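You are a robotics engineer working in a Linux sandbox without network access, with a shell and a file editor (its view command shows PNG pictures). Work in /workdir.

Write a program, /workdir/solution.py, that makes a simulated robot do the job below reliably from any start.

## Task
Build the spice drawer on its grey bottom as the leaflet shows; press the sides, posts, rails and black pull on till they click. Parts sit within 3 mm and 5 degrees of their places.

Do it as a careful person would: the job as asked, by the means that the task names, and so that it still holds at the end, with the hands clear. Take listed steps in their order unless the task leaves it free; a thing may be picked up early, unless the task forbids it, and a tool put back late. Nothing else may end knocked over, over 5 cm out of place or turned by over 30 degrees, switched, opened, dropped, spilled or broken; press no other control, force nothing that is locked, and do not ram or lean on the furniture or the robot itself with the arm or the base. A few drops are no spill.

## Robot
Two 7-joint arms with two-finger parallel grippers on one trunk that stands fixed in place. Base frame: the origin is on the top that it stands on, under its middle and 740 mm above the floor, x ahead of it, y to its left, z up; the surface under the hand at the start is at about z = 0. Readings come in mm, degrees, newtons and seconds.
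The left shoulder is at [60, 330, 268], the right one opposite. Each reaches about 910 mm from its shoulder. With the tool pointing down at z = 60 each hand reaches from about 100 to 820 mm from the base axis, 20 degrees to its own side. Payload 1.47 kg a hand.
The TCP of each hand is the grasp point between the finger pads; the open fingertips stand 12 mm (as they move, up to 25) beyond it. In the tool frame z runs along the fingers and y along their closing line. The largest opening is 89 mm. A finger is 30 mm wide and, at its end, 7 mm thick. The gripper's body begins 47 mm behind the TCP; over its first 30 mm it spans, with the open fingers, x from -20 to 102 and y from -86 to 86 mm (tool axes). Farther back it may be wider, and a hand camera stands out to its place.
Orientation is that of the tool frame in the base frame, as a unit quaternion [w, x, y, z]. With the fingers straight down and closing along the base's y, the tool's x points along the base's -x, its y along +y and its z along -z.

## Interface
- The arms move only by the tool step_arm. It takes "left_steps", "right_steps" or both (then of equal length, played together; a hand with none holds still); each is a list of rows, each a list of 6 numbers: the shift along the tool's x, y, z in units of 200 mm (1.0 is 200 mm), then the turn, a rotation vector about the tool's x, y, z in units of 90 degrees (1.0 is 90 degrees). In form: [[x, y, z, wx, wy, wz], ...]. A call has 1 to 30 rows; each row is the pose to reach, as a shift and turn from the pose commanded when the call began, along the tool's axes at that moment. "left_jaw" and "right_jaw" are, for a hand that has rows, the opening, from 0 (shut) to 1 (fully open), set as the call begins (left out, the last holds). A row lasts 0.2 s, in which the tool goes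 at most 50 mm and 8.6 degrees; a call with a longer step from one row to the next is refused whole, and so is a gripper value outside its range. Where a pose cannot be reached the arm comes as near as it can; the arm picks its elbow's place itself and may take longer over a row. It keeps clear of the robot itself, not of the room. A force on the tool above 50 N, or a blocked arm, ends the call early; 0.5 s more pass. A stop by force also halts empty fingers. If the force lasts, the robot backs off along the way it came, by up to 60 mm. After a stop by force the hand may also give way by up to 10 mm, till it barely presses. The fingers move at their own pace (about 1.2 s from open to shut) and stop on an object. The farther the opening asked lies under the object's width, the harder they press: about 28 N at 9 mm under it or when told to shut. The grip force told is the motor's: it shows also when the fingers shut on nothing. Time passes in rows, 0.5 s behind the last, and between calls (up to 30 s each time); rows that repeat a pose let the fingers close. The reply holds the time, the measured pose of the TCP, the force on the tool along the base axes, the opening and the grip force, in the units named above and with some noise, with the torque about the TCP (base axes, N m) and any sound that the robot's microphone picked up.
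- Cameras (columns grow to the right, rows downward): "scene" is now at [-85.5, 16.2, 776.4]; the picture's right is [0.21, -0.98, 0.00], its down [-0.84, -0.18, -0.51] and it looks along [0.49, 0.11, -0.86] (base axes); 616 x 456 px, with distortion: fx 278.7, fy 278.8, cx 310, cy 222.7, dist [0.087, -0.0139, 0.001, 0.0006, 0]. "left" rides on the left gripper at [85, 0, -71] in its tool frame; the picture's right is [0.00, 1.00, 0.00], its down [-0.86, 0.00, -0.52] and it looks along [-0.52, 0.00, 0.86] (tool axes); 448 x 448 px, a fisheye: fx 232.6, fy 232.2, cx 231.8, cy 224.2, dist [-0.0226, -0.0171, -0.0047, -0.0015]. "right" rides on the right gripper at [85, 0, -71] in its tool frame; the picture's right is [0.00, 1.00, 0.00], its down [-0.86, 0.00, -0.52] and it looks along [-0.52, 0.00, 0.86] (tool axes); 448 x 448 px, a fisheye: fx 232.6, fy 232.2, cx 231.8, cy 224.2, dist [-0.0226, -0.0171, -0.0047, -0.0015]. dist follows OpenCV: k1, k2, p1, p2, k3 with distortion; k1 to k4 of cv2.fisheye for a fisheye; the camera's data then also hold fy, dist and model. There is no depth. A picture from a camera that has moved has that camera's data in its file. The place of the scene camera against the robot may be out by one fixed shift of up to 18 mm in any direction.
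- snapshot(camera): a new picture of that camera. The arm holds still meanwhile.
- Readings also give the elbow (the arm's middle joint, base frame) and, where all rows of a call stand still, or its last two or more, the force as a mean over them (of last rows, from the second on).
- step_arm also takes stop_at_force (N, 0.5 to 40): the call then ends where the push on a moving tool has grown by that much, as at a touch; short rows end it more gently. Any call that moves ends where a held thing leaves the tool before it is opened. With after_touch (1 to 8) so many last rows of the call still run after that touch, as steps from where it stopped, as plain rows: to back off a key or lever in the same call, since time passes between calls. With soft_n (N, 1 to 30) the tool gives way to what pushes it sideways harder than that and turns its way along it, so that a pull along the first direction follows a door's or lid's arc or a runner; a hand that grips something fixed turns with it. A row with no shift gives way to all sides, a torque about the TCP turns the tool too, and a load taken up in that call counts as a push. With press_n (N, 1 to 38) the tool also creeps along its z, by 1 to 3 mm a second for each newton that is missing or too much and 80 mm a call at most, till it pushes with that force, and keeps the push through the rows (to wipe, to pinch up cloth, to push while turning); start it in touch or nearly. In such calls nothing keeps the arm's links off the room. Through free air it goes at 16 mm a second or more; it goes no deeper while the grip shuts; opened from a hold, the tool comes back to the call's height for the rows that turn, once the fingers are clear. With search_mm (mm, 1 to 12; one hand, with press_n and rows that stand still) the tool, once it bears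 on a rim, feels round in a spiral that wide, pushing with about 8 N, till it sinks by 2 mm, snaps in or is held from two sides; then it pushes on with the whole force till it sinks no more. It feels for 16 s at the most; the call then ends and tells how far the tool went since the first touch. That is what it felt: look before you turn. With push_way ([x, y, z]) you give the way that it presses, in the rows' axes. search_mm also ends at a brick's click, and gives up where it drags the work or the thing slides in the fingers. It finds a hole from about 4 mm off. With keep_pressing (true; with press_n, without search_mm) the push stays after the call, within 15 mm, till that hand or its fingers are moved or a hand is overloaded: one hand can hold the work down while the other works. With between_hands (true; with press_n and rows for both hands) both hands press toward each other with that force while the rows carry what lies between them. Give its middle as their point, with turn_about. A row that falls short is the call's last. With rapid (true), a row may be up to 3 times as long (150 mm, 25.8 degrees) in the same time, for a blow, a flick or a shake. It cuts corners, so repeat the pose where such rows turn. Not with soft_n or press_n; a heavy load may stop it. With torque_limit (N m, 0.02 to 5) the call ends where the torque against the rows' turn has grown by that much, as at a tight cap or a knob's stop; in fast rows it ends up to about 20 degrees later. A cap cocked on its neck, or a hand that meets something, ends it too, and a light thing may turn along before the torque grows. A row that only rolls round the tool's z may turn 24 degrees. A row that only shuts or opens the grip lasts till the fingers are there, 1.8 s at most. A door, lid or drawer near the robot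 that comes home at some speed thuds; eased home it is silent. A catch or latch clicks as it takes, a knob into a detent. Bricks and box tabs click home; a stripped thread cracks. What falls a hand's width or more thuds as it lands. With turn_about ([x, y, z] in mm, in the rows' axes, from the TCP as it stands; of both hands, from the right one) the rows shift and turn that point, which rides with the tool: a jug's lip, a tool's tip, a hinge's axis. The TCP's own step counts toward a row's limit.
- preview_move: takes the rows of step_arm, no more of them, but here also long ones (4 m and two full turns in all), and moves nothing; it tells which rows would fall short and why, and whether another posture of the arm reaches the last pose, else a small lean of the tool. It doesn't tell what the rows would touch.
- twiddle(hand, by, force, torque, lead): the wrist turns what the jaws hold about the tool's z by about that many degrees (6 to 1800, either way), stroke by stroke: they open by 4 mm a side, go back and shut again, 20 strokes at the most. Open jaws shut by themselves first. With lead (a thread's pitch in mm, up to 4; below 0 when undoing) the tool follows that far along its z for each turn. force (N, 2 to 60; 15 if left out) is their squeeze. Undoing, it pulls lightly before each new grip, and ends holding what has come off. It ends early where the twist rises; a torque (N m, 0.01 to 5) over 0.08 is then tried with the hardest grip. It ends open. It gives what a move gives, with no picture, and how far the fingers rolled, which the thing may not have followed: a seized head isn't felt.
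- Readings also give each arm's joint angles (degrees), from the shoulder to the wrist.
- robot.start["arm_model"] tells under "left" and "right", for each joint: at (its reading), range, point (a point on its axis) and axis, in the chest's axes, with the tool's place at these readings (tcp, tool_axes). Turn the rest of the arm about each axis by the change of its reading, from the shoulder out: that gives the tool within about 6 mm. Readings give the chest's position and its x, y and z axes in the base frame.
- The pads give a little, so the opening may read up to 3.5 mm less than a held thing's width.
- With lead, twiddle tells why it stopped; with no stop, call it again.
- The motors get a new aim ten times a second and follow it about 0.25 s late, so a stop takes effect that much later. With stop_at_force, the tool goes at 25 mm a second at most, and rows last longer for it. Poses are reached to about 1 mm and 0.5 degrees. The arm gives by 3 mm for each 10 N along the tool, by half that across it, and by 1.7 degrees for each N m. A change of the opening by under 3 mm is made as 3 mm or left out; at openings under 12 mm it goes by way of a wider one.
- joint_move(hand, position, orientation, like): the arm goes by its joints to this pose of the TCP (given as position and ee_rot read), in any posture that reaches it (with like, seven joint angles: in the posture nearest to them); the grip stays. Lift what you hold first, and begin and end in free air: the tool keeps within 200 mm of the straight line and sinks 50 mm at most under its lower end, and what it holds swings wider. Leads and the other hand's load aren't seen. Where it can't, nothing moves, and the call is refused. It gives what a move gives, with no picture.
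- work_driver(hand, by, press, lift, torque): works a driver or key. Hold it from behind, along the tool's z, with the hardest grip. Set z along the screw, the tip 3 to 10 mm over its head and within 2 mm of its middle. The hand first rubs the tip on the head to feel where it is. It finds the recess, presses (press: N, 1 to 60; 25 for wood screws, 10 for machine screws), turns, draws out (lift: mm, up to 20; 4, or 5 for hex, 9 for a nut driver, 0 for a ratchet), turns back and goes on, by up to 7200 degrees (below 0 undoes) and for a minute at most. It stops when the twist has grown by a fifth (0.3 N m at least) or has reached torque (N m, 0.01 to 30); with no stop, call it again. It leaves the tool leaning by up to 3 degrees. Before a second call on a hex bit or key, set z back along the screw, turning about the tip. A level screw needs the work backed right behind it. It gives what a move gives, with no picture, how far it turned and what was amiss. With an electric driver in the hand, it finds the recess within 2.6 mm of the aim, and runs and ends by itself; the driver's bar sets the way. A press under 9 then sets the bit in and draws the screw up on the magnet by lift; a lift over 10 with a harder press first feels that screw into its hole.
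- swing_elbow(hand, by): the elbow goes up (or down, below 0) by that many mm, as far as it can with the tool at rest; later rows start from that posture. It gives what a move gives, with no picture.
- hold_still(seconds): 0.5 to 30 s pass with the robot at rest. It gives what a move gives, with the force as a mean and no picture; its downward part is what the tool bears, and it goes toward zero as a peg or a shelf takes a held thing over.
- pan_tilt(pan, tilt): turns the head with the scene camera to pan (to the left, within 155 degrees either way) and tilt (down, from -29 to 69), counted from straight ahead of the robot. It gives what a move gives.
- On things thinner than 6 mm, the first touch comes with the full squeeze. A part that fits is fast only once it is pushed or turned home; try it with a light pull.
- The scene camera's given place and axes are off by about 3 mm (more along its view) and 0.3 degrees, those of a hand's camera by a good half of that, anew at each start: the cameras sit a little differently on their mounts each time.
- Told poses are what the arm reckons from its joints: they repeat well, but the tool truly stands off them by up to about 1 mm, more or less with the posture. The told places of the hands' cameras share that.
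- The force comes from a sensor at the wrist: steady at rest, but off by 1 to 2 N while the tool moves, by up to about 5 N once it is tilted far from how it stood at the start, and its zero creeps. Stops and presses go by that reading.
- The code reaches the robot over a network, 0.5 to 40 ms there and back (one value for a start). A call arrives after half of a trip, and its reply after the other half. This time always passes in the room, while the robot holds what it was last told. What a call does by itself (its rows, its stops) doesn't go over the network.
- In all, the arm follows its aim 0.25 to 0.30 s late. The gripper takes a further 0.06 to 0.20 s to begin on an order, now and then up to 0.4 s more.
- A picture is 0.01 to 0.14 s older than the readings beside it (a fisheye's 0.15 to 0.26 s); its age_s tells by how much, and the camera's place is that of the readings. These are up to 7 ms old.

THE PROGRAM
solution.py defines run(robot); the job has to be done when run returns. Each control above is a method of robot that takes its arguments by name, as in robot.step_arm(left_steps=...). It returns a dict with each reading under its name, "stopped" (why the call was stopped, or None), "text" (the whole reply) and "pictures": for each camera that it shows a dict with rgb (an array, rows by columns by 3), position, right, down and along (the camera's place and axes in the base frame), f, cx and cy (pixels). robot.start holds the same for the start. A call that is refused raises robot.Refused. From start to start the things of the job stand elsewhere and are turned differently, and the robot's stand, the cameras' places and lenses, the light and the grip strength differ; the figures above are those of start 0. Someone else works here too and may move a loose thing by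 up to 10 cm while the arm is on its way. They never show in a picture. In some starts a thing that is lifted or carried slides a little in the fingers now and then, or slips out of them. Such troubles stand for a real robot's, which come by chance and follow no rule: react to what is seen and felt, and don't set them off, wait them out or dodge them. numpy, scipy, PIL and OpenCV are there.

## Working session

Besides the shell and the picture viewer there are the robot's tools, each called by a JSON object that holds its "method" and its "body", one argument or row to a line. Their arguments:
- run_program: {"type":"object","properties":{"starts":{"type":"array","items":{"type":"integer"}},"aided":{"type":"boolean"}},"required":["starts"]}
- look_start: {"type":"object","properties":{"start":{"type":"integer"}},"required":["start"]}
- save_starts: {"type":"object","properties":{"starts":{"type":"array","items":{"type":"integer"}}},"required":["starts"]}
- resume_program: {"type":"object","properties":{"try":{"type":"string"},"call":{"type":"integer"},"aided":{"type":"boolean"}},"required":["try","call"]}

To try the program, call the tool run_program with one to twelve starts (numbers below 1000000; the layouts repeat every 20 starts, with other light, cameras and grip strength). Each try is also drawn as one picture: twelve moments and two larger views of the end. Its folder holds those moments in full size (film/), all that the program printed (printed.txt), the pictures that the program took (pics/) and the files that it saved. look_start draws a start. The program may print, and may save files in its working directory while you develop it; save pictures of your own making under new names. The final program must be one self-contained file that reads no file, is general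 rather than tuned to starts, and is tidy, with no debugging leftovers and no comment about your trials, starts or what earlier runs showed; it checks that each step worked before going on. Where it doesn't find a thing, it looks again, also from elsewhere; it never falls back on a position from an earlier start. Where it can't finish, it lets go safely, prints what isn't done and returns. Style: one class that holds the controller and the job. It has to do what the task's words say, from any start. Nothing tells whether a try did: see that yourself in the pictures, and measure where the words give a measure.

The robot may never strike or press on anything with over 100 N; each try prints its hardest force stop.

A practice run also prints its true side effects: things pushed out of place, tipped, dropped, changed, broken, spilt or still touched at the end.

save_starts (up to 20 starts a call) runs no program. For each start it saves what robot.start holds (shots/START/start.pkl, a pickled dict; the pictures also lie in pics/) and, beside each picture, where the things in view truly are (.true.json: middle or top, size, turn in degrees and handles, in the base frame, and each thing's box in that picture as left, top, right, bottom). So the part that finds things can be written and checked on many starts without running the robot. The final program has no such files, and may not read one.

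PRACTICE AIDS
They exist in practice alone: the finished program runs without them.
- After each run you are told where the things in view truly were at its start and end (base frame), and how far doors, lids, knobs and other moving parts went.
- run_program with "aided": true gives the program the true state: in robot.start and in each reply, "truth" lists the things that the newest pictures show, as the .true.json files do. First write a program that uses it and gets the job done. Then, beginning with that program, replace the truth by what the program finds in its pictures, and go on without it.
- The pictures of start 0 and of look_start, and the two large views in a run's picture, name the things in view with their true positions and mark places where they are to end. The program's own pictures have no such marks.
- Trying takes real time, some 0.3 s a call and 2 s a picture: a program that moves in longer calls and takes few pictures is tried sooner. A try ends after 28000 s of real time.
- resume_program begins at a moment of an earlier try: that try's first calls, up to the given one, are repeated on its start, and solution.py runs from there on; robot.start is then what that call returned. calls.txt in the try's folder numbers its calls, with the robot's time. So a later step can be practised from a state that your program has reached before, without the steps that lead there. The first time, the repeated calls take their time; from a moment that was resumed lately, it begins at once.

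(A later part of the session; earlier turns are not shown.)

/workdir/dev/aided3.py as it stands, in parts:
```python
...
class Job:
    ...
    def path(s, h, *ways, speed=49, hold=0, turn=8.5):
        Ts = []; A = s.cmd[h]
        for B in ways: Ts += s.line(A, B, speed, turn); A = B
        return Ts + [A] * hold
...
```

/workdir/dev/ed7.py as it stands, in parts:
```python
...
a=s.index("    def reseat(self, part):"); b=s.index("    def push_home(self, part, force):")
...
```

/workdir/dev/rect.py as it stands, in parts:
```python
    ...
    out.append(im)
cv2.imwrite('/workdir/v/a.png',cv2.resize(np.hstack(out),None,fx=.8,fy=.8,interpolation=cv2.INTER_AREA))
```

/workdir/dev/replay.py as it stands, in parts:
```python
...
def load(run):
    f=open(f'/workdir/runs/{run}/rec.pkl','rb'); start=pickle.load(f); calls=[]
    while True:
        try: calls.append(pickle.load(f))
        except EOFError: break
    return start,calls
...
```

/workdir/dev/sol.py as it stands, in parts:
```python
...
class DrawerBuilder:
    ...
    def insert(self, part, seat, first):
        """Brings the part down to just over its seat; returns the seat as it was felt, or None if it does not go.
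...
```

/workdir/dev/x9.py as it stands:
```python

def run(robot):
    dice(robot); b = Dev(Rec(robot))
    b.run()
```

```bash
cd /workdir; cat > dev/sheetdir.py <<'E'
"""python dev/sheetdir.py RUN COLS SCALE name... -> v/a.png"""
import sys, cv2, numpy as np
ims=[]
for n in sys.argv[4:]:
    im=cv2.imread(f'/workdir/runs/{sys.argv[1]}/pics/{n}.png'); im=(255*(im/255.)**0.75).astype(np.uint8)
    im=cv2.resize(im,None,fx=float(sys.argv[3]),fy=float(sys.argv[3]),interpolation=cv2.INTER_CUBIC); cv2.putText(im,n,(5,20),0,.7,(0,255,255),2); ims.append(im)
c=int(sys.argv[2]); ims+=[ims[0]*0]*(-len(ims)%c)
cv2.imwrite('/workdir/v/a.png',np.vstack([np.hstack(ims[i:i+c]) for i in range(0,len(ims),c)]))
E
python dev/sheetdir.py 047_start220 4 0.85 480_right 573_right 687_right 696_right 707_right 713_right 734_right 761_right 790_right 817_right 844_right 904_right; sed -n 120,200p dev/rec.py; cat dev/x11.py; awk '$1>=440 && $1<=645 {printf "%s:%s ", $1,$2}' runs/047_start220/calls.txt
```

```text
    def put_back(s, part):
        say('   SET DOWN #%d' % s.robot.n); super().put_back(part)
    def push_home(s, part, *a):
        say('   push_home', part.name, a, 0); return super().push_home(part, *a)
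STOP_AFTER = None; DROPS = []; FAR = 0.2; DICE = None
def dice(robot):
    global DICE
    DICE = np.random.default_rng(int(np.asarray(robot.start['pictures']['scene']['rgb']).sum()))
def run(robot):
    Dev(Rec(robot)).run()
def resumed(robot):
    b = Dev(Rec(robot)); d = pickle.load(open('/workdir/dev/state.pkl', 'rb'))
    for p, q in zip(b.parts, d.pop('parts')): p.__dict__.update(q)
    held = d.pop('held'); b.held = next((p for p in b.parts if p.name == held), None); b.__dict__.update(d)
    return b
def staged(robot, run, name):
    """A builder as it was in an earlier run when it worked on the named part."""
    KS = {2:(305,170),8:(305,170),9:(305,170),14:(305,170),15:(305,170),4:(355,20),19:(355,20),11:(355,70),18:(355,70),12:(305,220),13:(305,20),17:(305,70)}
    K = KS.get(int(run.split('start')[1]) % 20, (355, 120)); b = Dev(Rec(robot))
    b.kit = dict.fromkeys(SIGN, pose(K[0] + 18, K[1], 31)); b.drawer = dict(b.kit)
    for h, v in re.findall(r'mount (\w+) \[(.*)\]', open(f'/workdir/runs/{run}/dev.txt').read()): b.mount[h] = pose(*map(float, v.split()))
    k = [p.name for p in b.parts].index(name)
    for n, p in enumerate(b.parts):
        p.home = p.place = b.drawer[p.hand] @ p.rack; p.grip = b.choose_grip(p)
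        if n < k: p.done, p.place = True, b.seat(p); b.heard += ['snap'] * bool(p.clicks)
    return b, b.parts[k]

def run(robot):
    b, p = staged(robot, '043_start87', 'pull'); hand = p.hand
    p.place = b.seat(p); tips = pose(z=FINGERTIPS + 5) @ DOWN
    for x, y, slant in [(0, 7, (0, 0)), (0, 7, (0, 0.2)), (0, 7, (0, -0.2)), (0, 7, (0.2, 0)), (0, 7, (-0.2, 0)), (35, 7, (0, 0)), (-35, 7, (0, 0)), (0, 1, (0, 0)), (0, 13, (0, 0))]:
        T = p.place @ pose(x, y) @ tips; n = len(b.heard); say('TRY', x, y, slant)
        b.travel(hand, raised(T, 4), 0, height=0); b.tare(hand)
        b.press(hand, T, 45, slant=np.array(slant), listen=True); b.go(hand, raised(T, 6), hold=2)
        if 'snap' in b.heard[n:]: break
    b.go(hand, raised(T, 60)); b.look(hand)
440:462.6 441:463.4 442:464.1 443:464.9 444:465.6 445:466.4 446:467.1 447:468.2 448:469.2 449:470.1 450:470.9 451:471.8 452:472.8 453:473.7 454:474.5 455:475.4 456:476.4 457:477.3 458:478.1 459:478.8 460:479.8 461:480.7 462:481.7 463:482.4 464:483.4 465:484.3 466:485.3 467:486.0 468:486.8 469:487.8 470:488.7 471:489.7 472:490.4 473:491.4 474:492.3 475:493.5 476:494.2 477:495.2 478:496.1 479:497.3 480:498.0 481:499.0 482:499.9 483:500.9 484:501.6 485:502.4 486:503.4 487:504.3 488:505.3 489:506.0 490:507.0 491:507.9 492:508.9 493:509.8 494:510.6 495:511.3 496:512.3 497:513.2 498:514.2 499:514.9 500:515.7 501:516.6 502:517.6 503:518.5 504:519.3 505:520.0 506:521.0 507:521.9 508:522.9 509:523.6 510:524.6 511:525.5 512:526.5 513:527.3 514:528.0 515:529.0 516:529.9 517:531.1 518:531.8 519:532.8 520:533.7 521:534.7 522:535.4 523:536.2 524:538.9 525:540.5 526:540.5 527:541.5 528:542.2 529:543.0 530:543.7 531:544.5 532:545.2 533:546.0 534:546.7 535:547.5 536:548.4 537:549.4 538:550.3 539:551.1 540:552.0 541:553.0 542:553.9 543:554.7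 544:555.5 545:556.4 546:557.4 547:558.3 548:559.1 549:560.0 550:561.0 551:562.1 552:562.9 553:563.8 554:564.8 555:565.7 556:566.5 557:567.2 558:568.2 559:569.1 560:570.3 561:571.0 562:572.0 563:573.0 564:574.1 565:574.9 566:575.8 567:576.8 568:577.7 569:578.5 570:579.4 571:580.4 572:581.3 573:582.1 574:583.0 575:584.0 576:585.1 577:585.9 578:586.8 579:587.8 580:588.9 581:589.7 582:590.6 583:591.6 584:592.5 585:593.3 586:594.2 587:595.2 588:596.2 589:596.9 590:597.9 591:598.8 592:599.8 593:600.5 594:601.5 595:602.4 596:603.6 597:604.3 598:605.3 599:606.2 600:607.2 601:608.1 602:608.9 603:609.8 604:610.8 605:611.7 606:612.5 607:613.2 608:616.0 609:619.4 610:620.1 611:620.9 612:621.6 613:622.4 614:623.1 615:623.9 616:624.6 617:625.4 618:626.1 619:627.1 620:628.0 621:629.0 622:629.9 623:630.9 624:632.0 625:633.2 626:633.9 627:635.7 628:639.0 629:640.4 630:641.4 631:642.3 632:643.3 633:644.2 634:645.2 635:646.3 636:648.8 637:648.9 638:649.8 639:651.6 640:652.9 641:654.1 642:656.9 643:657.6 644:659.4 645:661.4 
```

View /workdir/v/a.png

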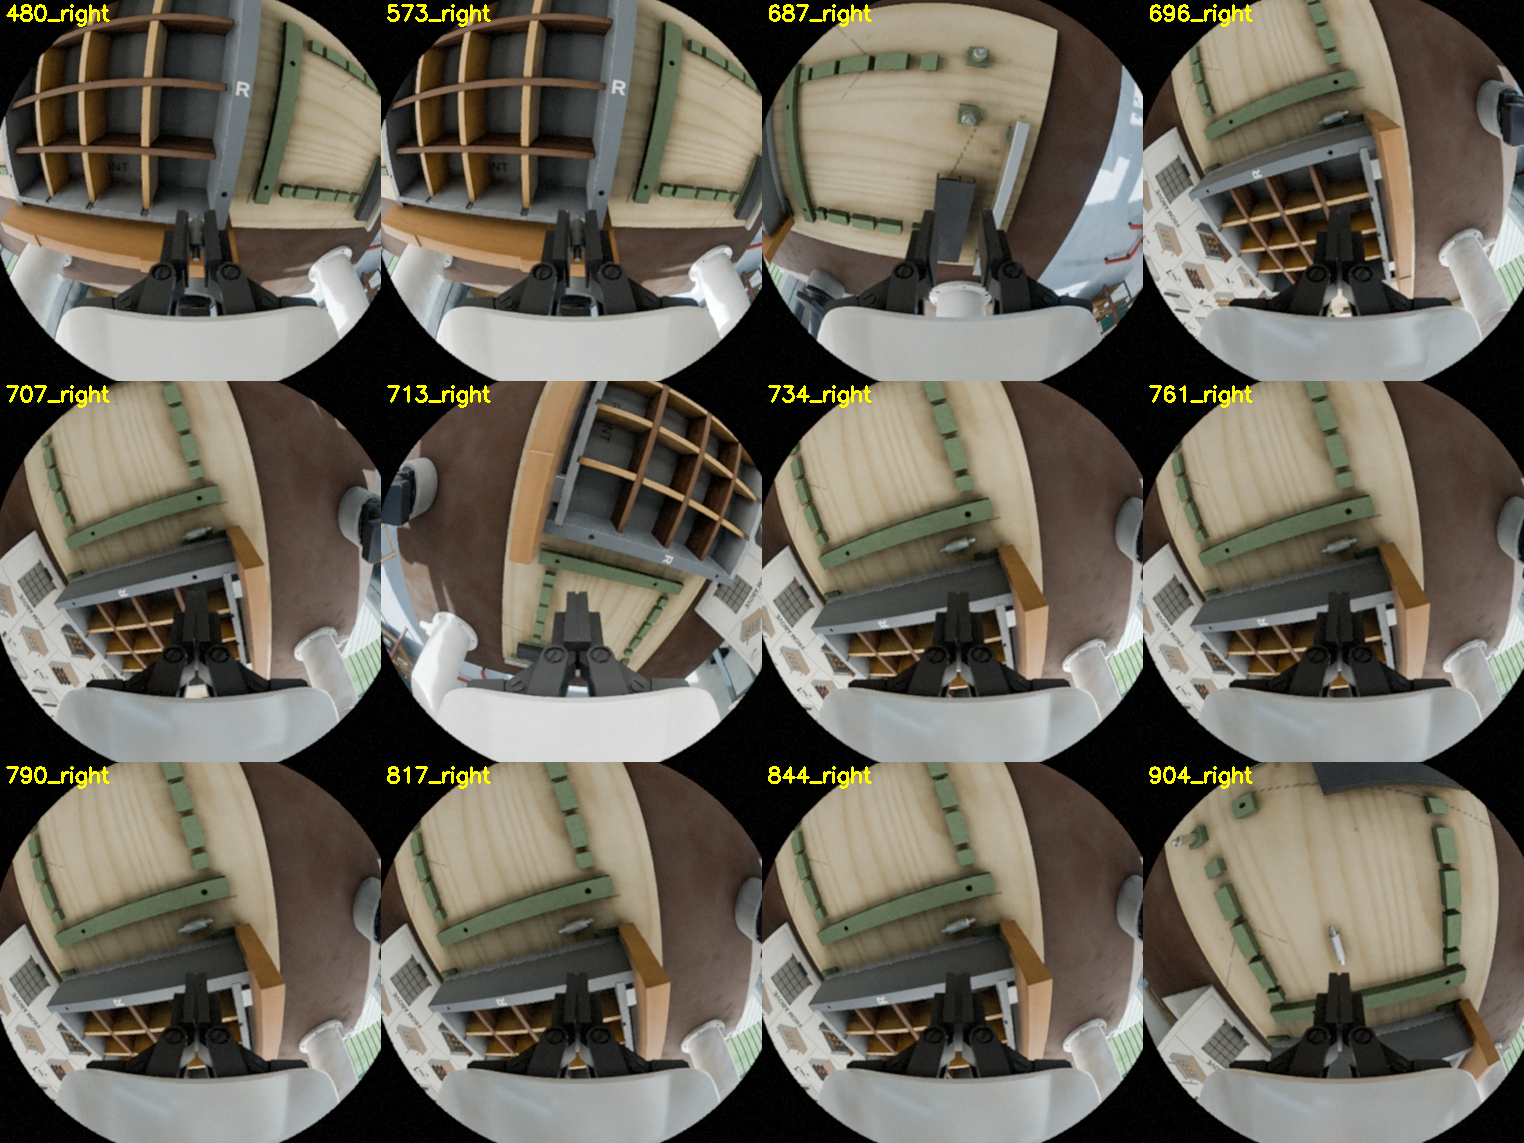

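```bash
cd /workdir; cp solution.py dev/final_v12.py; cat dev/sol.py dev/rec.py dev/x9.py > solution.py; cat dev/ov.sh dev/rl.sh
```

```text
#!/bin/bash
# overview of runs: dev/ov.sh 025
for d in /workdir/runs/$1*; do echo "== $(basename $d)"; awk '
/^[a-zF]/ {name=$1 ($2 ~ /^[0-9]$/ ? $2 : ($3 ~ /^[0-9]$/ ? $3 : "")); if ($1=="left"||$1=="right") name=substr($1,1,1) $2; if ($1=="FASTEN") name="FASTEN" $2; printf " | %s", name}
/heard/ {s=$0; n=gsub(/snap/,"",s); for(i=0;i<n;i++) printf " S"; n=gsub(/pop/,"",s); for(i=0;i<n;i++) printf " P"; if (s ~ /thud/) printf " THUD"}
/SLID/ {printf " slid%s", $4}
/felt None/ {printf " fail"}
/SET DOWN/ {printf " regrip"}
/NOT HOLDING/ {printf " DROP"}
/push_home/ {printf " <%s%s>", substr($2,1,1), substr($3,1,1)}
/fastened/ {printf " =%s", $3}
/STOP/ {printf " stop"}
/SHORT/ {printf " short"}
END {print ""}' $d/dev.txt; done
#!/bin/bash
# recovery log: dev/rl.sh 033_start13[01]   (only the last find of each hunt)
for d in /workdir/runs/$1*; do echo "== $(basename $d)"; grep -E "^ +R |SHORT|CHECK|felt None|SET DOWN|50 N" $d/dev.txt | grep -v "R orbit" | sed -E 's/ +/ /g; s/\[ /[/g; s/ \]/]/g; s/-0\. /0 /g; s/\. / /g; s/\.\]/]/g; s/^ R//; s/; the commanded.*//; s/ grip \[.*//; s/ err / e/; s/share //; s/ cost / c/' | awk '/^ found/ {f=$0; n++; next} {if (n) print f, "(" n ")"; n=0; print} END {if (n) print f, "(" n ")"}' | cut -c1-120 | awk '/^ (snatch|hang|take_over|in hand|retrieved|felt|SET|lay_down|grasp|drag)/ {printf " |%s", $0; next} {printf "\n%s", $0} END {print ""}' | grep -v '^$'; done
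```

{"method": "run_program", "body": {
  "starts": [220,217,221,215],
  "aided": true
}}

```text
start 220: the program ran to its end; ended at 725 s after 676 calls; force stops 0; side effects: none; picture: runs/048_start220/film.png
truly, at the start (base frame, mm): drawer back middle [355.0, -232.0, 43.0], turned 0.0 degrees; oak drawer front middle [355.0, 549.0, 71.0], turned 180.0 degrees; oak divider middle [355.0, 352.0, 38.0], turned 0.0 degrees; oak divider middle [355.0, 392.0, 38.0], turned 0.0 degrees; oak divider middle [355.0, 432.0, 38.0], turned 0.0 degrees; walnut divider middle [355.0, -112.0, 38.0], turned 0.0 degrees; walnut divider middle [355.0, -152.0, 38.0], turned 0.0 degrees; walnut divider middle [355.0, -192.0, 38.0], turned 0.0 degrees; left drawer side middle [355.0, 310.0, 50.0], turned -90.0 degrees; right drawer side middle [355.0, -70.0, 50.0], turned -90.0 degrees; rail post middle [445.0, 485.0, 39.0], turned -90.0 degrees; rail post middle [490.0, 485.0, 39.0], turned -90.0 degrees; rail post middle [405.0, -285.0, 39.0], turned -90.0 degrees; rail post middle [460.0, -285.0, 39.0], turned -90.0 degrees; gallery rail middle [305.0, 483.0, 34.0], turned -90.0 degrees; gallery rail middle [305.0, -332.0, 34.0], turned -90.0 degrees
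truly, at the end (base frame, mm): drawer back middle [491.0, 119.0, 59.0], turned -90.0 degrees; oak drawer front middle [242.0, 120.0, 74.0], turned -90.0 degrees; oak divider middle [373.0, 61.0, 54.0], turned 0.0 degrees; oak divider middle [373.0, 119.0, 54.0], turned 0.0 degrees; oak divider middle [373.0, 178.0, 54.0], turned 0.0 degrees; walnut divider middle [429.0, 119.0, 54.0], turned -90.0 degrees; walnut divider middle [372.0, 119.0, 54.0], turned -90.0 degrees; walnut divider middle [316.0, 119.0, 54.0], turned -90.0 degrees; left drawer side middle [373.0, 244.0, 54.0], turned -90.0 degrees; right drawer side middle [373.0, -4.0, 54.0], turned -90.0 degrees; rail post middle [458.0, 244.0, 99.0], turned -90.0 degrees; rail post middle [288.0, -4.0, 99.0], turned -90.0 degrees; rail post middle [458.0, -4.0, 99.0], turned -91.0 degrees; gallery rail middle [373.0, 244.0, 118.0], turned -90.0 degrees; gallery rail middle [373.0, -4.0, 118.0], turned -90.0 degrees; edge pull middle [226.0, 120.0, 119.0], turned -90.0 degrees
The drawer is built.

start 217: the program ran to its end; ended at 2085 s after 1150 calls; force stops 0; side effects: none; picture: runs/048_start217/film.png
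truly, at the start (base frame, mm): drawer back middle [305.0, -282.0, 43.0], turned 0.0 degrees; oak drawer front middle [305.0, 499.0, 71.0], turned -180.0 degrees; oak divider middle [305.0, 302.0, 38.0], turned 0.0 degrees; oak divider middle [305.0, 342.0, 38.0], turned 0.0 degrees; oak divider middle [305.0, 382.0, 38.0], turned 0.0 degrees; walnut divider middle [305.0, -162.0, 38.0], turned 0.0 degrees; walnut divider middle [305.0, -202.0, 38.0], turned 0.0 degrees; walnut divider middle [305.0, -242.0, 38.0], turned 0.0 degrees; left drawer side middle [305.0, 260.0, 50.0], turned -90.0 degrees; right drawer side middle [305.0, -120.0, 50.0], turned -90.0 degrees; rail post middle [395.0, 435.0, 39.0], turned -90.0 degrees; rail post middle [440.0, 435.0, 39.0], turned -90.0 degrees; rail post middle [355.0, -335.0, 39.0], turned -90.0 degrees; rail post middle [410.0, -335.0, 39.0], turned -90.0 degrees; gallery rail middle [255.0, 433.0, 34.0], turned -90.0 degrees; gallery rail middle [255.0, -382.0, 34.0], turned -90.0 degrees
truly, at the end (base frame, mm): drawer back middle [441.0, 70.0, 59.0], turned -90.0 degrees; oak drawer front middle [192.0, 71.0, 74.0], turned -90.0 degrees; oak divider middle [322.0, 12.0, 54.0], turned 0.0 degrees; oak divider middle [322.0, 70.0, 54.0], turned 0.0 degrees; oak divider middle [323.0, 129.0, 54.0], turned 0.0 degrees; walnut divider middle [379.0, 70.0, 54.0], turned -91.0 degrees; walnut divider middle [322.0, 70.0, 54.0], turned -90.0 degrees; walnut divider middle [266.0, 71.0, 54.0], turned -90.0 degrees; left drawer side middle [323.0, 194.0, 54.0], turned -90.0 degrees; right drawer side middle [323.0, -54.0, 54.0], turned -90.0 degrees; rail post middle [395.0, 435.0, 39.0], turned -90.0 degrees; rail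 post middle [440.0, 435.0, 39.0], turned -90.0 degrees; rail post middle [238.0, -54.0, 99.0], turned -90.0 degrees; rail post middle [421.0, -23.0, 36.0], turned -13.0 degrees; gallery rail middle [255.0, 433.0, 34.0], turned -90.0 degrees; gallery rail middle [255.0, -382.0, 34.0], turned -90.0 degrees
The drawer is not finished: the post 2 cannot be picked up. Parts that are not in: post 2, post 3, post 4, left rail, right rail, pull.

start 221: the program ran to its end; ended at 730 s after 669 calls; force stops 0; side effects: none; picture: runs/048_start221/film.png
truly, at the start (base frame, mm): drawer back middle [355.0, -232.0, 43.0], turned 0.0 degrees; oak drawer front middle [355.0, 549.0, 71.0], turned 180.0 degrees; oak divider middle [355.0, 352.0, 38.0], turned 0.0 degrees; oak divider middle [355.0, 392.0, 38.0], turned 0.0 degrees; oak divider middle [355.0, 432.0, 38.0], turned 0.0 degrees; walnut divider middle [355.0, -112.0, 38.0], turned 0.0 degrees; walnut divider middle [355.0, -152.0, 38.0], turned 0.0 degrees; walnut divider middle [355.0, -192.0, 38.0], turned 0.0 degrees; left drawer side middle [355.0, 310.0, 50.0], turned -90.0 degrees; right drawer side middle [355.0, -70.0, 50.0], turned -90.0 degrees; rail post middle [445.0, 485.0, 39.0], turned -90.0 degrees; rail post middle [490.0, 485.0, 39.0], turned -90.0 degrees; rail post middle [405.0, -285.0, 39.0], turned -90.0 degrees; rail post middle [460.0, -285.0, 39.0], turned -90.0 degrees; gallery rail middle [305.0, 483.0, 34.0], turned -90.0 degrees; gallery rail middle [305.0, -332.0, 34.0], turned -90.0 degrees
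truly, at the end (base frame, mm): drawer back middle [491.0, 120.0, 59.0], turned -90.0 degrees; oak drawer front middle [242.0, 121.0, 74.0], turned -90.0 degrees; oak divider middle [373.0, 62.0, 54.0], turned 0.0 degrees; oak divider middle [373.0, 120.0, 54.0], turned 0.0 degrees; oak divider middle [373.0, 179.0, 54.0], turned 0.0 degrees; walnut divider middle [429.0, 120.0, 54.0], turned -90.0 degrees; walnut divider middle [373.0, 120.0, 54.0], turned -90.0 degrees; walnut divider middle [316.0, 121.0, 54.0], turned -90.0 degrees; left drawer side middle [373.0, 244.0, 54.0], turned -90.0 degrees; right drawer side middle [373.0, -4.0, 54.0], turned -90.0 degrees; rail post middle [458.0, 244.0, 99.0], turned -91.0 degrees; rail post middle [288.0, -4.0, 99.0], turned -90.0 degrees; rail post middle [458.0, -4.0, 99.0], turned -90.0 degrees; gallery rail middle [373.0, 244.0, 118.0], turned -90.0 degrees; gallery rail middle [373.0, -4.0, 118.0], turned -90.0 degrees; edge pull middle [226.0, 121.0, 119.0], turned -90.0 degrees
The drawer is built.

start 215: the program ran to its end; ended at 997 s after 845 calls; force stops 0; side effects: none; picture: runs/048_start215/film.png
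truly, at the start (base frame, mm): drawer back middle [305.0, -182.0, 43.0], turned 0.0 degrees; oak drawer front middle [305.0, 599.0, 71.0], turned 180.0 degrees; oak divider middle [305.0, 402.0, 38.0], turned 0.0 degrees; oak divider middle [305.0, 442.0, 38.0], turned 0.0 degrees; oak divider middle [305.0, 482.0, 38.0], turned 0.0 degrees; walnut divider middle [305.0, -62.0, 38.0], turned 0.0 degrees; walnut divider middle [305.0, -102.0, 38.0], turned 0.0 degrees; walnut divider middle [305.0, -142.0, 38.0], turned 0.0 degrees; left drawer side middle [305.0, 360.0, 50.0], turned -90.0 degrees; right drawer side middle [305.0, -20.0, 50.0], turned -90.0 degrees; rail post middle [395.0, 535.0, 39.0], turned -90.0 degrees; rail post middle [440.0, 535.0, 39.0], turned -90.0 degrees; rail post middle [355.0, -235.0, 39.0], turned -90.0 degrees; rail post middle [410.0, -235.0, 39.0], turned -90.0 degrees; gallery rail middle [255.0, 533.0, 34.0], turned -90.0 degrees; gallery rail middle [255.0, -282.0, 34.0], turned -90.0 degrees
truly, at the end (base frame, mm): drawer back middle [442.0, 171.0, 59.0], turned -90.0 degrees; oak drawer front middle [193.0, 170.0, 74.0], turned -90.0 degrees; oak divider middle [323.0, 112.0, 54.0], turned 0.0 degrees; oak divider middle [323.0, 170.0, 54.0], turned 0.0 degrees; oak divider middle [323.0, 229.0, 54.0], turned 0.0 degrees; walnut divider middle [380.0, 171.0, 54.0], turned -90.0 degrees; walnut divider middle [323.0, 170.0, 54.0], turned -90.0 degrees; walnut divider middle [267.0, 170.0, 54.0], turned -90.0 degrees; left drawer side middle [324.0, 294.0, 54.0], turned -90.0 degrees; right drawer side middle [323.0, 46.0, 54.0], turned -90.0 degrees; rail post middle [409.0, 294.0, 99.0], turned -90.0 degrees;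 rail post middle [238.0, 46.0, 99.0], turned -89.0 degrees; rail post middle [408.0, 46.0, 99.0], turned -90.0 degrees; gallery rail middle [324.0, 294.0, 118.0], turned -90.0 degrees; gallery rail middle [323.0, 46.0, 118.0], turned -90.0 degrees; edge pull middle [176.0, 170.0, 119.0], turned -90.0 degrees
The drawer is built.
```

```bash
cd /workdir; bash dev/ov.sh 048; bash dev/rl.sh 048; awk '/^post 2/{p=1} /R orbit/{if(p)exit} p' runs/048_start217/dev.txt | cut -c1-170 | head -120
```

```text
== 048_start215
 | lside slid4.6 S P S | rside <rs> S | FASTEN2 =2 | back P S slid14.0 P S P S P P S P | front | oak1 | oak2 | oak3 fail slid5.4 | walnut1 slid1.9 | walnut2 | walnut3 | post1 S P S P S | post2 S | post3 S | post4 S | FASTEN4 <ls> S <rs> S P S =6 | lrail stop DROP DROP | FASTEN6 =6 <lr> S | rrail stop | FASTEN7 =7 stop | FASTEN7 =7 S | pull <p(> S | FASTEN9 =9
== 048_start217
 | lside S P S | rside S | FASTEN2 =2 | back slid16.7 P S P | front P S P | oak1 | oak2 slid14.3 | oak3 slid14.7 | walnut1 | walnut2 | walnut3 | post1 S | post2 stop DROP DROP stop stop stop stop stop stop stop stop stop stop stop
== 048_start220
 | lside S | rside S | FASTEN2 =2 | back P S P S | front P S | oak1 | oak2 | oak3 | walnut1 P | walnut2 | walnut3 | post1 S | post2 S P S | post3 P S | post4 S | FASTEN4 <ls> S <rs> S =6 | lrail S | rrail <rr> S | pull <p(> S P | FASTEN8 <ls> S P S =9
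== 048_start221
 | lside S | rside slid4.4 <rs> S | FASTEN2 =2 | back P S | front P S P | oak1 | oak2 | oak3 | walnut1 | walnut2 | walnut3 | post1 P S | post2 S P S | post3 S | post4 S | FASTEN4 <ls> S P S <rs> S =6 | lrail <lr> S | rrail <rr> S | pull <p(> S | FASTEN9 =9
== 048_start215
 | felt None
 retrieve left rail #646
 found [-68 363 2 0 0 -0] 0.60 e[0.9 0.3 -0.7] tilt 0 (3) | retrieved False 31 s
 retrieve right rail #712
 found [-70 -449 3 -80 0 0] 0.55 e[-1.4 1.8 0] tilt 0 (3) | retrieved False 33 s
 retrieve right rail #739
 found [-70 -449 3 -81 0 -0] 0.56 e[-1.2 1.8 0.3] tilt 0 (3) | retrieved False 33 s
== 048_start217
 retrieve post 2 #431
 found [94 -97 6 -80 0 -103] 0.55 e[-1.6 -0.8 0.8] tilt 90 (3) | drag #452 [-5 8 -0] c34.1 tilt 12
 found [92 -96 6 -57 2 -103] 0.61 e[-2.2 -0.2 0.6] tilt 90 (3) | drag #478 [0 14 0] c44.0 tilt 5
 found [89 -93 5 -105 4 -103] 0.51 e[-1.8 -0.8 -0] tilt 90 (3) | grasp #504 c33.4 w 10 open 16 depth 3 lean 0 tilt 10 mid | snatch False 15.9 short 4.8
 found [89 -93 5 -103 4 -103] 0.53 e[-1.9 -0.9 0.1] tilt 90 (3) | drag #528 [-3 12 -0] c33.6 tilt 6
 found [101 -95 5 -54 3 -102] 0.56 e[-1.5 -0.5 -0.3] tilt 90 (6) | drag #575 [-15 8 0] c42.7 tilt 11
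 found [100 -95 5 -21 2 -101] 0.52 e[-1.2 -1.3 -0.5] tilt 90 (6) | drag #621 [-15 3 -0] c37.1 tilt 12
 found [93 -92 5 -13 0 -103] 0.56 e[-1.9 0.9 -0.1] tilt 90 (6) | drag #667 [-6 -4 -0] c36.9 tilt 6
 found [91 -92 5 -62 5 -104] 0.54 e[-1.2 -0.9 0.1] tilt 90 (9) | grasp #733 c49.9 w 10 open 16 depth 2 lean 0 tilt 14 mid | snatch False 15.9 short 8.4
 found [91 -93 5 -73 -3 77] 0.51 e[-1 -1.5 -0] tilt 90 (21) | drag #878 [-2 7 -0] c34.2 tilt 9
 found [84 -263 -11 147 0 90] 0.42 e[-15.1 -170 -15.7] tilt 90 (22) | grasp #1054 c37.2 w 40 open 58 depth 1 lean 16 tilt 16 mid | snatch False 58.5 short 2.8
 found [157 -280 0 -152 41 100] 0.50 e[58.5 -187.3 -5.2] tilt 90 (8) | grasp #1118 c6.0 w 10 open 28 depth 20 lean 20 tilt 21  | snatch False 27.9 short -0.6
 found [156 -280 -27 90 -7 -85] 0.45 e[57.5 -187.2 -32.2] tilt 90 (3) | drag #1144 [17 -28 -0] c12.4 tilt 6
== 048_start220
== 048_start221
post 2 461.9 #422
   straightened [-16. -37.  -1. 141.  -1.  76. -17.]
   fit locate [-0.24  1.28  0.03 -0.    0.    0.  ] 0.73 22
      STOP stopped in row 12 (right hand): the held thing left the tool; the commanded pose is now the measured one
   NOT HOLDING in present 0.0
   NOT HOLDING in fit_part 0.0
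  R retrieve post 2 #431
```

```bash
cd /workdir; cat dev/replay.py | head -30; ls runs | sed 's/_start.*//' | uniq -c | tr '\n' ' '; echo; ls runs/*/rec.pkl | wc -l; du -sh runs; grep -l "held thing left" runs/*/dev.txt | wc -l; for f in $(grep -l "held thing left" runs/*/dev.txt); do awk -v f=$f '/^[a-z]/{name=$1" "$2" "$3} /held thing left/{r=$0; getline; print f, "|", name, "|", substr(r,21,24), "|", $0}' $f; done | sed 's/runs\///; s/\/dev.txt//; s/  */ /g' | cut -c1-130
```

```text
import pickle, sys, numpy as np, importlib.util, os
def load(run):
    f=open(f'/workdir/runs/{run}/rec.pkl','rb'); start=pickle.load(f); calls=[]
    while True:
        try: calls.append(pickle.load(f))
        except EOFError: break
    return start,calls
def module(path):
    src=open(path).read().split('# ---- development only')[0]
    import types; m=types.ModuleType('m'); exec(src,m.__dict__); return m
class Fake:
    class Refused(Exception): pass
    def __init__(s,run): s.start,s.calls=load(run); s.n=0; s.hook=None
    def __getattr__(s,name):
        def call(**kw):
            nm,k,out=s.calls[s.n]; assert nm==name,(nm,name,s.n); s.n+=1
            if s.hook: s.hook(s.n,nm,k,out)
            return out
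        return call
      1 002       1 003       1 004       1 005       1 006       1 007       1 008       1 009       4 010       2 011       1 012       1 013       1 014       1 015       1 016       1 017       6 018       1 019       1 020       1 021       1 022       1 023       1 024      12 025       1 026      10 027       2 028       1 029       1 030      10 031       7 032       8 033      12 034      12 035       1 036       1 037      12 038      12 039       1 040       1 041       1 042      12 043       1 044      12 045      12 046      12 047       4 048 
151
11G	runs
33
017_start23 | walnut divider 2 | n row 8 (right hand): th | held: LOST
018_start37 | right side 63.0 | n row 4 (right hand): th | held: LOST
025_start43 | pull 663.1 #601 | n row 5 (right hand): th | NOT HOLDING in travel 0.0
025_start48 | right side 68.5 | n row 4 (right hand): th | NOT HOLDING in travel 0.0
027_start55 | oak divider 2 | n row 3 (left hand): the | NOT HOLDING in travel 0.0
027_start57 | post 4 555.5 | n row 11 (left hand): th | NOT HOLDING in travel 0.0
027_start58 | right rail 629.6 | n row 4 (right hand): th | NOT HOLDING in travel 0.0
033_start131 | post 1 388.0 | n row 7 (right hand): th | R snatch False 28.8 short 2.9
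033_start131 | post 1 388.0 | n row 5 (right hand): th | R snatch False 28.8 short 2.3
033_start137 | back 101.1 #81 | n row 9 (right hand): th | R snatch False 30.8 short 0.0
034_start142 | left side 35.8 | n row 4 (left hand): the | NOT HOLDING in travel 0.0
034_start23 | walnut divider 2 | n row 8 (right hand): th | NOT HOLDING in travel 0.0
034_start43 | post 1 434.0 | n row 10 (right hand): t | NOT HOLDING in travel 0.0
034_start48 | right rail 751.9 | n row 5 (right hand): th | NOT HOLDING in travel 0.0
034_start55 | front 143.3 #125 | n row 16 (left hand): th | NOT HOLDING in travel 0.0
035_start166 | front 143.3 #124 | n row 1 (left hand): the | R snatch False 28.1 short 14.8
035_start168 | walnut divider 1 | n row 11 (right hand): t | STOP stopped in row 11 (right hand): the force on the tool changed by
035_start168 | walnut divider 1 | n row 5 (right hand): th | R hang False #505 19.9
035_start177 | front 133.3 #115 | n row 3 (left hand): the | R snatch False 32.1 short 15.2
035_start179 | right rail 2276.6 | n row 13 (right hand): t | NOT HOLDING in travel 0.0
035_start55 | walnut divider 3 | n row 6 (left hand): the | R take_over False #616 76.8 
035_start55 | post 1 1990.0 | n row 4 (right hand): th | R hang False #1395 0.0
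038_start65 | walnut divider 3 | n row 5 (right hand): th | NOT HOLDING in travel 0.0
038_start65 | post 2 814.4 | n row 10 (right hand): t | NOT HOLDING in travel 0.0
039_start68 | post 1 411.2 | n row 10 (right hand): t | NOT HOLDING in travel 0.0
039_start68 | post 1 411.2 | n row 1 (right hand): th | R snatch False 30.7 short 1.8
039_start71 | walnut divider 3 | n row 8 (right hand): th | NOT HOLDING in travel 0.0
039_start74 | right side 69.6 | n row 4 (right hand): th | NOT HOLDING in travel 0.0
039_start74 | right side 69.6 | n row 5 (right hand): th | R hang False #88 27.6
039_start74 | right side 69.6 | n row 8 (left hand): the | R in hand [-17.7 11.3 -11.7 -3.3 0.2 -0.3] share 0.26
039_start74 | back 591.8 #275 | n row 4 (right hand): th | NOT HOLDING in travel 0.0
043_start78 | right side 65.7 | n row 1 (right hand): th | R hang True #93 14.0
043_start79 | oak divider 2 | n row 5 (left hand): the | NOT HOLDING in travel 0.0
043_start79 | walnut divider 3 | n row 9 (right hand): th | NOT HOLDING in travel 0.0
043_start79 | walnut divider 3 | right hand): the held th | R hang False #592 46.1
043_start87 | right side 65.3 | n row 4 (right hand): th | NOT HOLDING in travel 0.0
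043_start88 | walnut divider 2 | n row 7 (right hand): th | STOP stopped in row 6 (right hand): the force on the tool changed by a
043_start88 | post 2 1327.0 | n row 11 (right hand): t | NOT HOLDING in travel 0.0
043_start92 | oak divider 1 | n row 7 (left hand): the | R hang False #204 26.5
046_start208 | right rail 619.1 | n row 7 (right hand): th | NOT HOLDING in present 0.0
046_start96 | oak divider 3 | n row 5 (left hand): the | NOT HOLDING in present 0.0
046_start96 | post 3 974.6 | n row 7 (left hand): the | NOT HOLDING in present 0.0
046_start96 | post 3 974.6 | n row 1 (left hand): the | R snatch False 30.1 short 0.3
046_start99 | walnut divider 1 | n row 6 (right hand): th | NOT HOLDING in present 0.0
048_start215 | left rail 670.4 | n row 4 (left hand): the | NOT HOLDING in present 0.0
048_start217 | post 2 461.9 | n row 12 (right hand): t | NOT HOLDING in present 0.0
```

```bash
cd /workdir; cat > dev/drops.py <<'E'
import sys, re; sys.path.insert(0,'/workdir/dev')
from replay import *
KS = {2:(305,170),8:(305,170),9:(305,170),14:(305,170),15:(305,170),4:(355,20),19:(355,20),11:(355,70),18:(355,70),12:(305,220),13:(305,20),17:(305,70)}
for run in '027_start57 034_start43 038_start65 039_start68 043_start88 046_start96 048_start217'.split():
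    try: s,c=load(run)
    except Exception as e: print(run,e); continue
    K=KS.get(int(run.split('start')[1])%20,(355,120)); B=np.array([K[0]+18,K[1],0])
    for n,(nm,kw,o) in enumerate(c):
        if o.get('stopped') and 'held thing' in o['stopped']:
            h='left' if 'left hand' in o['stopped'] else 'right'
            w=c[n-1][2][h+'_width']
            if not 8<w<11: continue
            land=None
            for _,_,o2 in c[n:n+25]:
                for t in o2.get('truth') or []:
                    if 'post' in t['name'] and t.get('tilt',0)>20: land=(np.array(t['centre'])-B).round()
                if land is not None: break
            print(run,n+1,o['stopped'][:18],'of',len(kw[h+'_steps']),'at',(np.array(o[h+'_position'])-B).round(),'landed',land)
E
python dev/drops.py; bash dev/rl.sh 046_start96; bash dev/rl.sh 039_start68;  bash dev/rl.sh 038_start65 | tail -12; bash dev/rl.sh 043_start88 | tail
```

```text
027_start57 532 stopped in row 11  of 12 at [ 85. 103. 153.] landed [66. 69. 50.]
034_start43 415 stopped in row 10  of 13 at [ -81. -114.  194.] landed [ -46. -252.   20.]
038_start65 604 stopped in row 10  of 13 at [  86. -126.  194.] landed [ 143. -147.   20.]
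039_start68 381 stopped in row 10  of 13 at [ -68. -147.  192.] landed [ -68. -230.   20.]
043_start88 827 stopped in row 11  of 13 at [  86. -104.  173.] landed [  89. -154.   20.]
046_start96 751 stopped in row 7 ( of 13 at [ -1. 244. 191.] landed [ 29. 284.  20.]
046_start96 777 stopped in row 1 ( of 12 at [ 20. 270.  99.] landed [ 15. 260.  20.]
048_start217 431 stopped in row 12  of 13 at [  84. -103.  154.] landed [ 94. -97.  36.]
== 046_start96
 | felt None | SET DOWN #165
 retrieve front #215
 found [-17 437 40 0 0 -0] 0.57 e[-1.8 9.2 -0.2] tilt 0 (3) | retrieved False 40 s
 retrieve oak divider 3 #378
 found [-18 288 -1 90 0 -1] 0.65 e[-1.5 0.4 0.2] tilt 90 (3) | grasp #399 c0.8 w 45 open 66 depth 18 lean 0 tilt 1  | snatch True 44.8 short -0.1 | hang True #411 6.1 | in hand [0.5 -2.9 3.4 -9.1 0.7 -179.6] 0.41 | take_over True #428 6.1 reversed | SET DOWN #430
 found [-21 311 7 -1 0 -0] 0.47 e[-1 -0.4 -0.3] tilt 0 (6) | retrieved False 246 s
 retrieve post 3 #751
 found [31 284 -9 -110 -1 -119] 0.50 e[-1.2 0.4 2.5] tilt 90 (3) | grasp #772 c5.0 w 10 open 30 depth 7 lean 0 tilt 1  | snatch False 30.1 short 0.3
 found [17 260 -11 -137 -1 -119] 0.49 e[-0.5 0.3 0.5] tilt 90 (6) | grasp #820 c6.6 w 10 open 32 depth 6 lean 0 tilt 1  | snatch True 9.6 short 0.4 | hang True #832 9.6 | SET DOWN #834 | retrieved False 192 s
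== 039_start68
 retrieve post 1 #381
 found [-90 -251 -9 -159 0 -49] 0.54 e[0.7 0 1.5] tilt 90 (3) | grasp #402 c17.5 w 10 open 31 depth 8 lean 0 tilt 16 | snatch False 30.7 short 1.8
 found [-83 -245 -11 -133 1 -48] 0.64 e[0.6 -1.2 0.4] tilt 90 (3) | grasp #428 c13.3 w 10 open 26 depth 9 lean 0 tilt 1 | snatch True 9.6 short -0.2 | hang True #440 9.6 | SET DOWN #442 | retrieved False 164 s | felt None | felt None | SET DOWN #817
 retrieve pull #837
 found [-86 -404 0 -1 0 -0] 0.55 None (3) | retrieved False 34 s | felt None | felt None | SET DOWN #1050
 retrieve pull #1069
 found [-84 -404 0 0 0 0] 0.59 None (5) | retrieved False 100 s
 found [-14 -312 8 0 0 180] 0.53 e[0.2 0.1 1.2] tilt 0 (6) | retrieved False 119 s | felt None | SET DOWN #473
 retrieve walnut divider 3 #490
 found [-13 -311 8 0 0 -0] 0.52 e[0 0.8 0.9] tilt 0 (3) | retrieved False 38 s
 retrieve post 2 #604
 found [142 -147 -9 116 1 172] 0.57 e[-0.1 1.2 1.8] tilt 90 (3) | grasp #625 c10.8 w 10 open 29 depth 10 lean 11 tilt 12
 STOP stopped in row 7 (right hand): the force on the tool passed its limit at 50 N (the readings are from after the sto | snatch False 28.8 short 41.9
 found [142 -147 -9 -76 3 -6] 0.54 e[-0.5 1 2.3] tilt 90 (3) | grasp #651 c14.7 w 10 open 23 depth 10 lean 5 tilt 14 | snatch False 22.8 short 32.8
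 found [141 -146 -10 -93 -2 -5] 0.54 e[-1 1.4 1.4] tilt 90 (3) | drag #675 [11 -8 -0] c3.4 tilt 4
 found [142 -150 -11 -68 -1 -6] 0.63 e[0.2 1.1 0.4] tilt 89 (3) | drag #701 [11 -34 0] c5.6 tilt 1
 found [159 -162 -16 -89 -24 -177] 0.49 e[4.5 1.1 1] tilt 48 (9) | grasp #768 c17.2 w 10 open 30 depth 8 lean 0 tilt 24 | snatch False 30.0 short 26.6
 found [158 -162 -17 -39 -27 -175] 0.47 e[3.6 1 0.4] tilt 48 (3) | drag #792 [-3 -14 0] c19.4 tilt 1
 found [164 -160 -13 75 -7 34] 0.49 e[3.5 2.1 7.8] tilt 66 (3) | grasp #818 c7.5 w 10 open 22 depth 21 lean 6 tilt 3 | snatch True 9.6 short -0.1 | hang True #830 9.6 | SET DOWN #832 | retrieved False 526 s
 found [90 -155 -10 -60 2 -110] 0.60 e[0.6 0.1 1.1] tilt 90 (3) | grasp #900 c45.3 w 10 open 20 depth 6 lean 0 tilt 2 | snatch False 20.0 short 8.8
 found [90 -155 -11 -93 -5 -107] 0.60 e[0 0.4 0.2] tilt 90 (3) | drag #924 [10 -6 0] c33.7 tilt 1
 found [95 -156 -10 83 3 74] 0.65 e[0.4 0.8 0.5] tilt 90 (3) | grasp #950 c45.0 w 10 open 31 depth 5 lean 0 tilt 7 | snatch False 30.8 short 3.2
 found [95 -157 -10 -80 -1 -105] 0.63 e[0.5 0.3 1] tilt 90 (3) | drag #976 [-1 -3 -0] c40.3 tilt 2
 found [95 -157 -10 73 1 74] 0.66 e[0.3 0.1 0.6] tilt 90 (3) | drag #1002 [17 -5 0] c30.8 tilt 1
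 found [95 -157 -10 49 1 79] 0.62 e[0.4 0.3 0.8] tilt 90 (6) | grasp #1048 c41.8 w 10 open 22 depth 4 lean 0 tilt 27 | snatch False 22.0 short 2.1
 found [95 -157 -11 52 2 79] 0.60 e[0.7 0.4 0.2] tilt 90 (9) | drag #1114 [3 -4 0] c35.1 tilt 7
 found [92 -157 -10 69 3 82] 0.62 e[-0.1 0.2 1] tilt 90 (12) | drag #1200 [3 6 -0] c15.0 tilt 4
 found [94 -155 -11 107 6 81] 0.57 e[-0.3 2.1 -0.1] tilt 90 (12) | drag #1286 [0 0 0] c35.1 tilt 7
 found [94 -156 -11 56 5 81] 0.63 e[-0.3 0 0.3] tilt 90 (18) | drag #1412 [0 6 -0] c16.3 tilt 6
```

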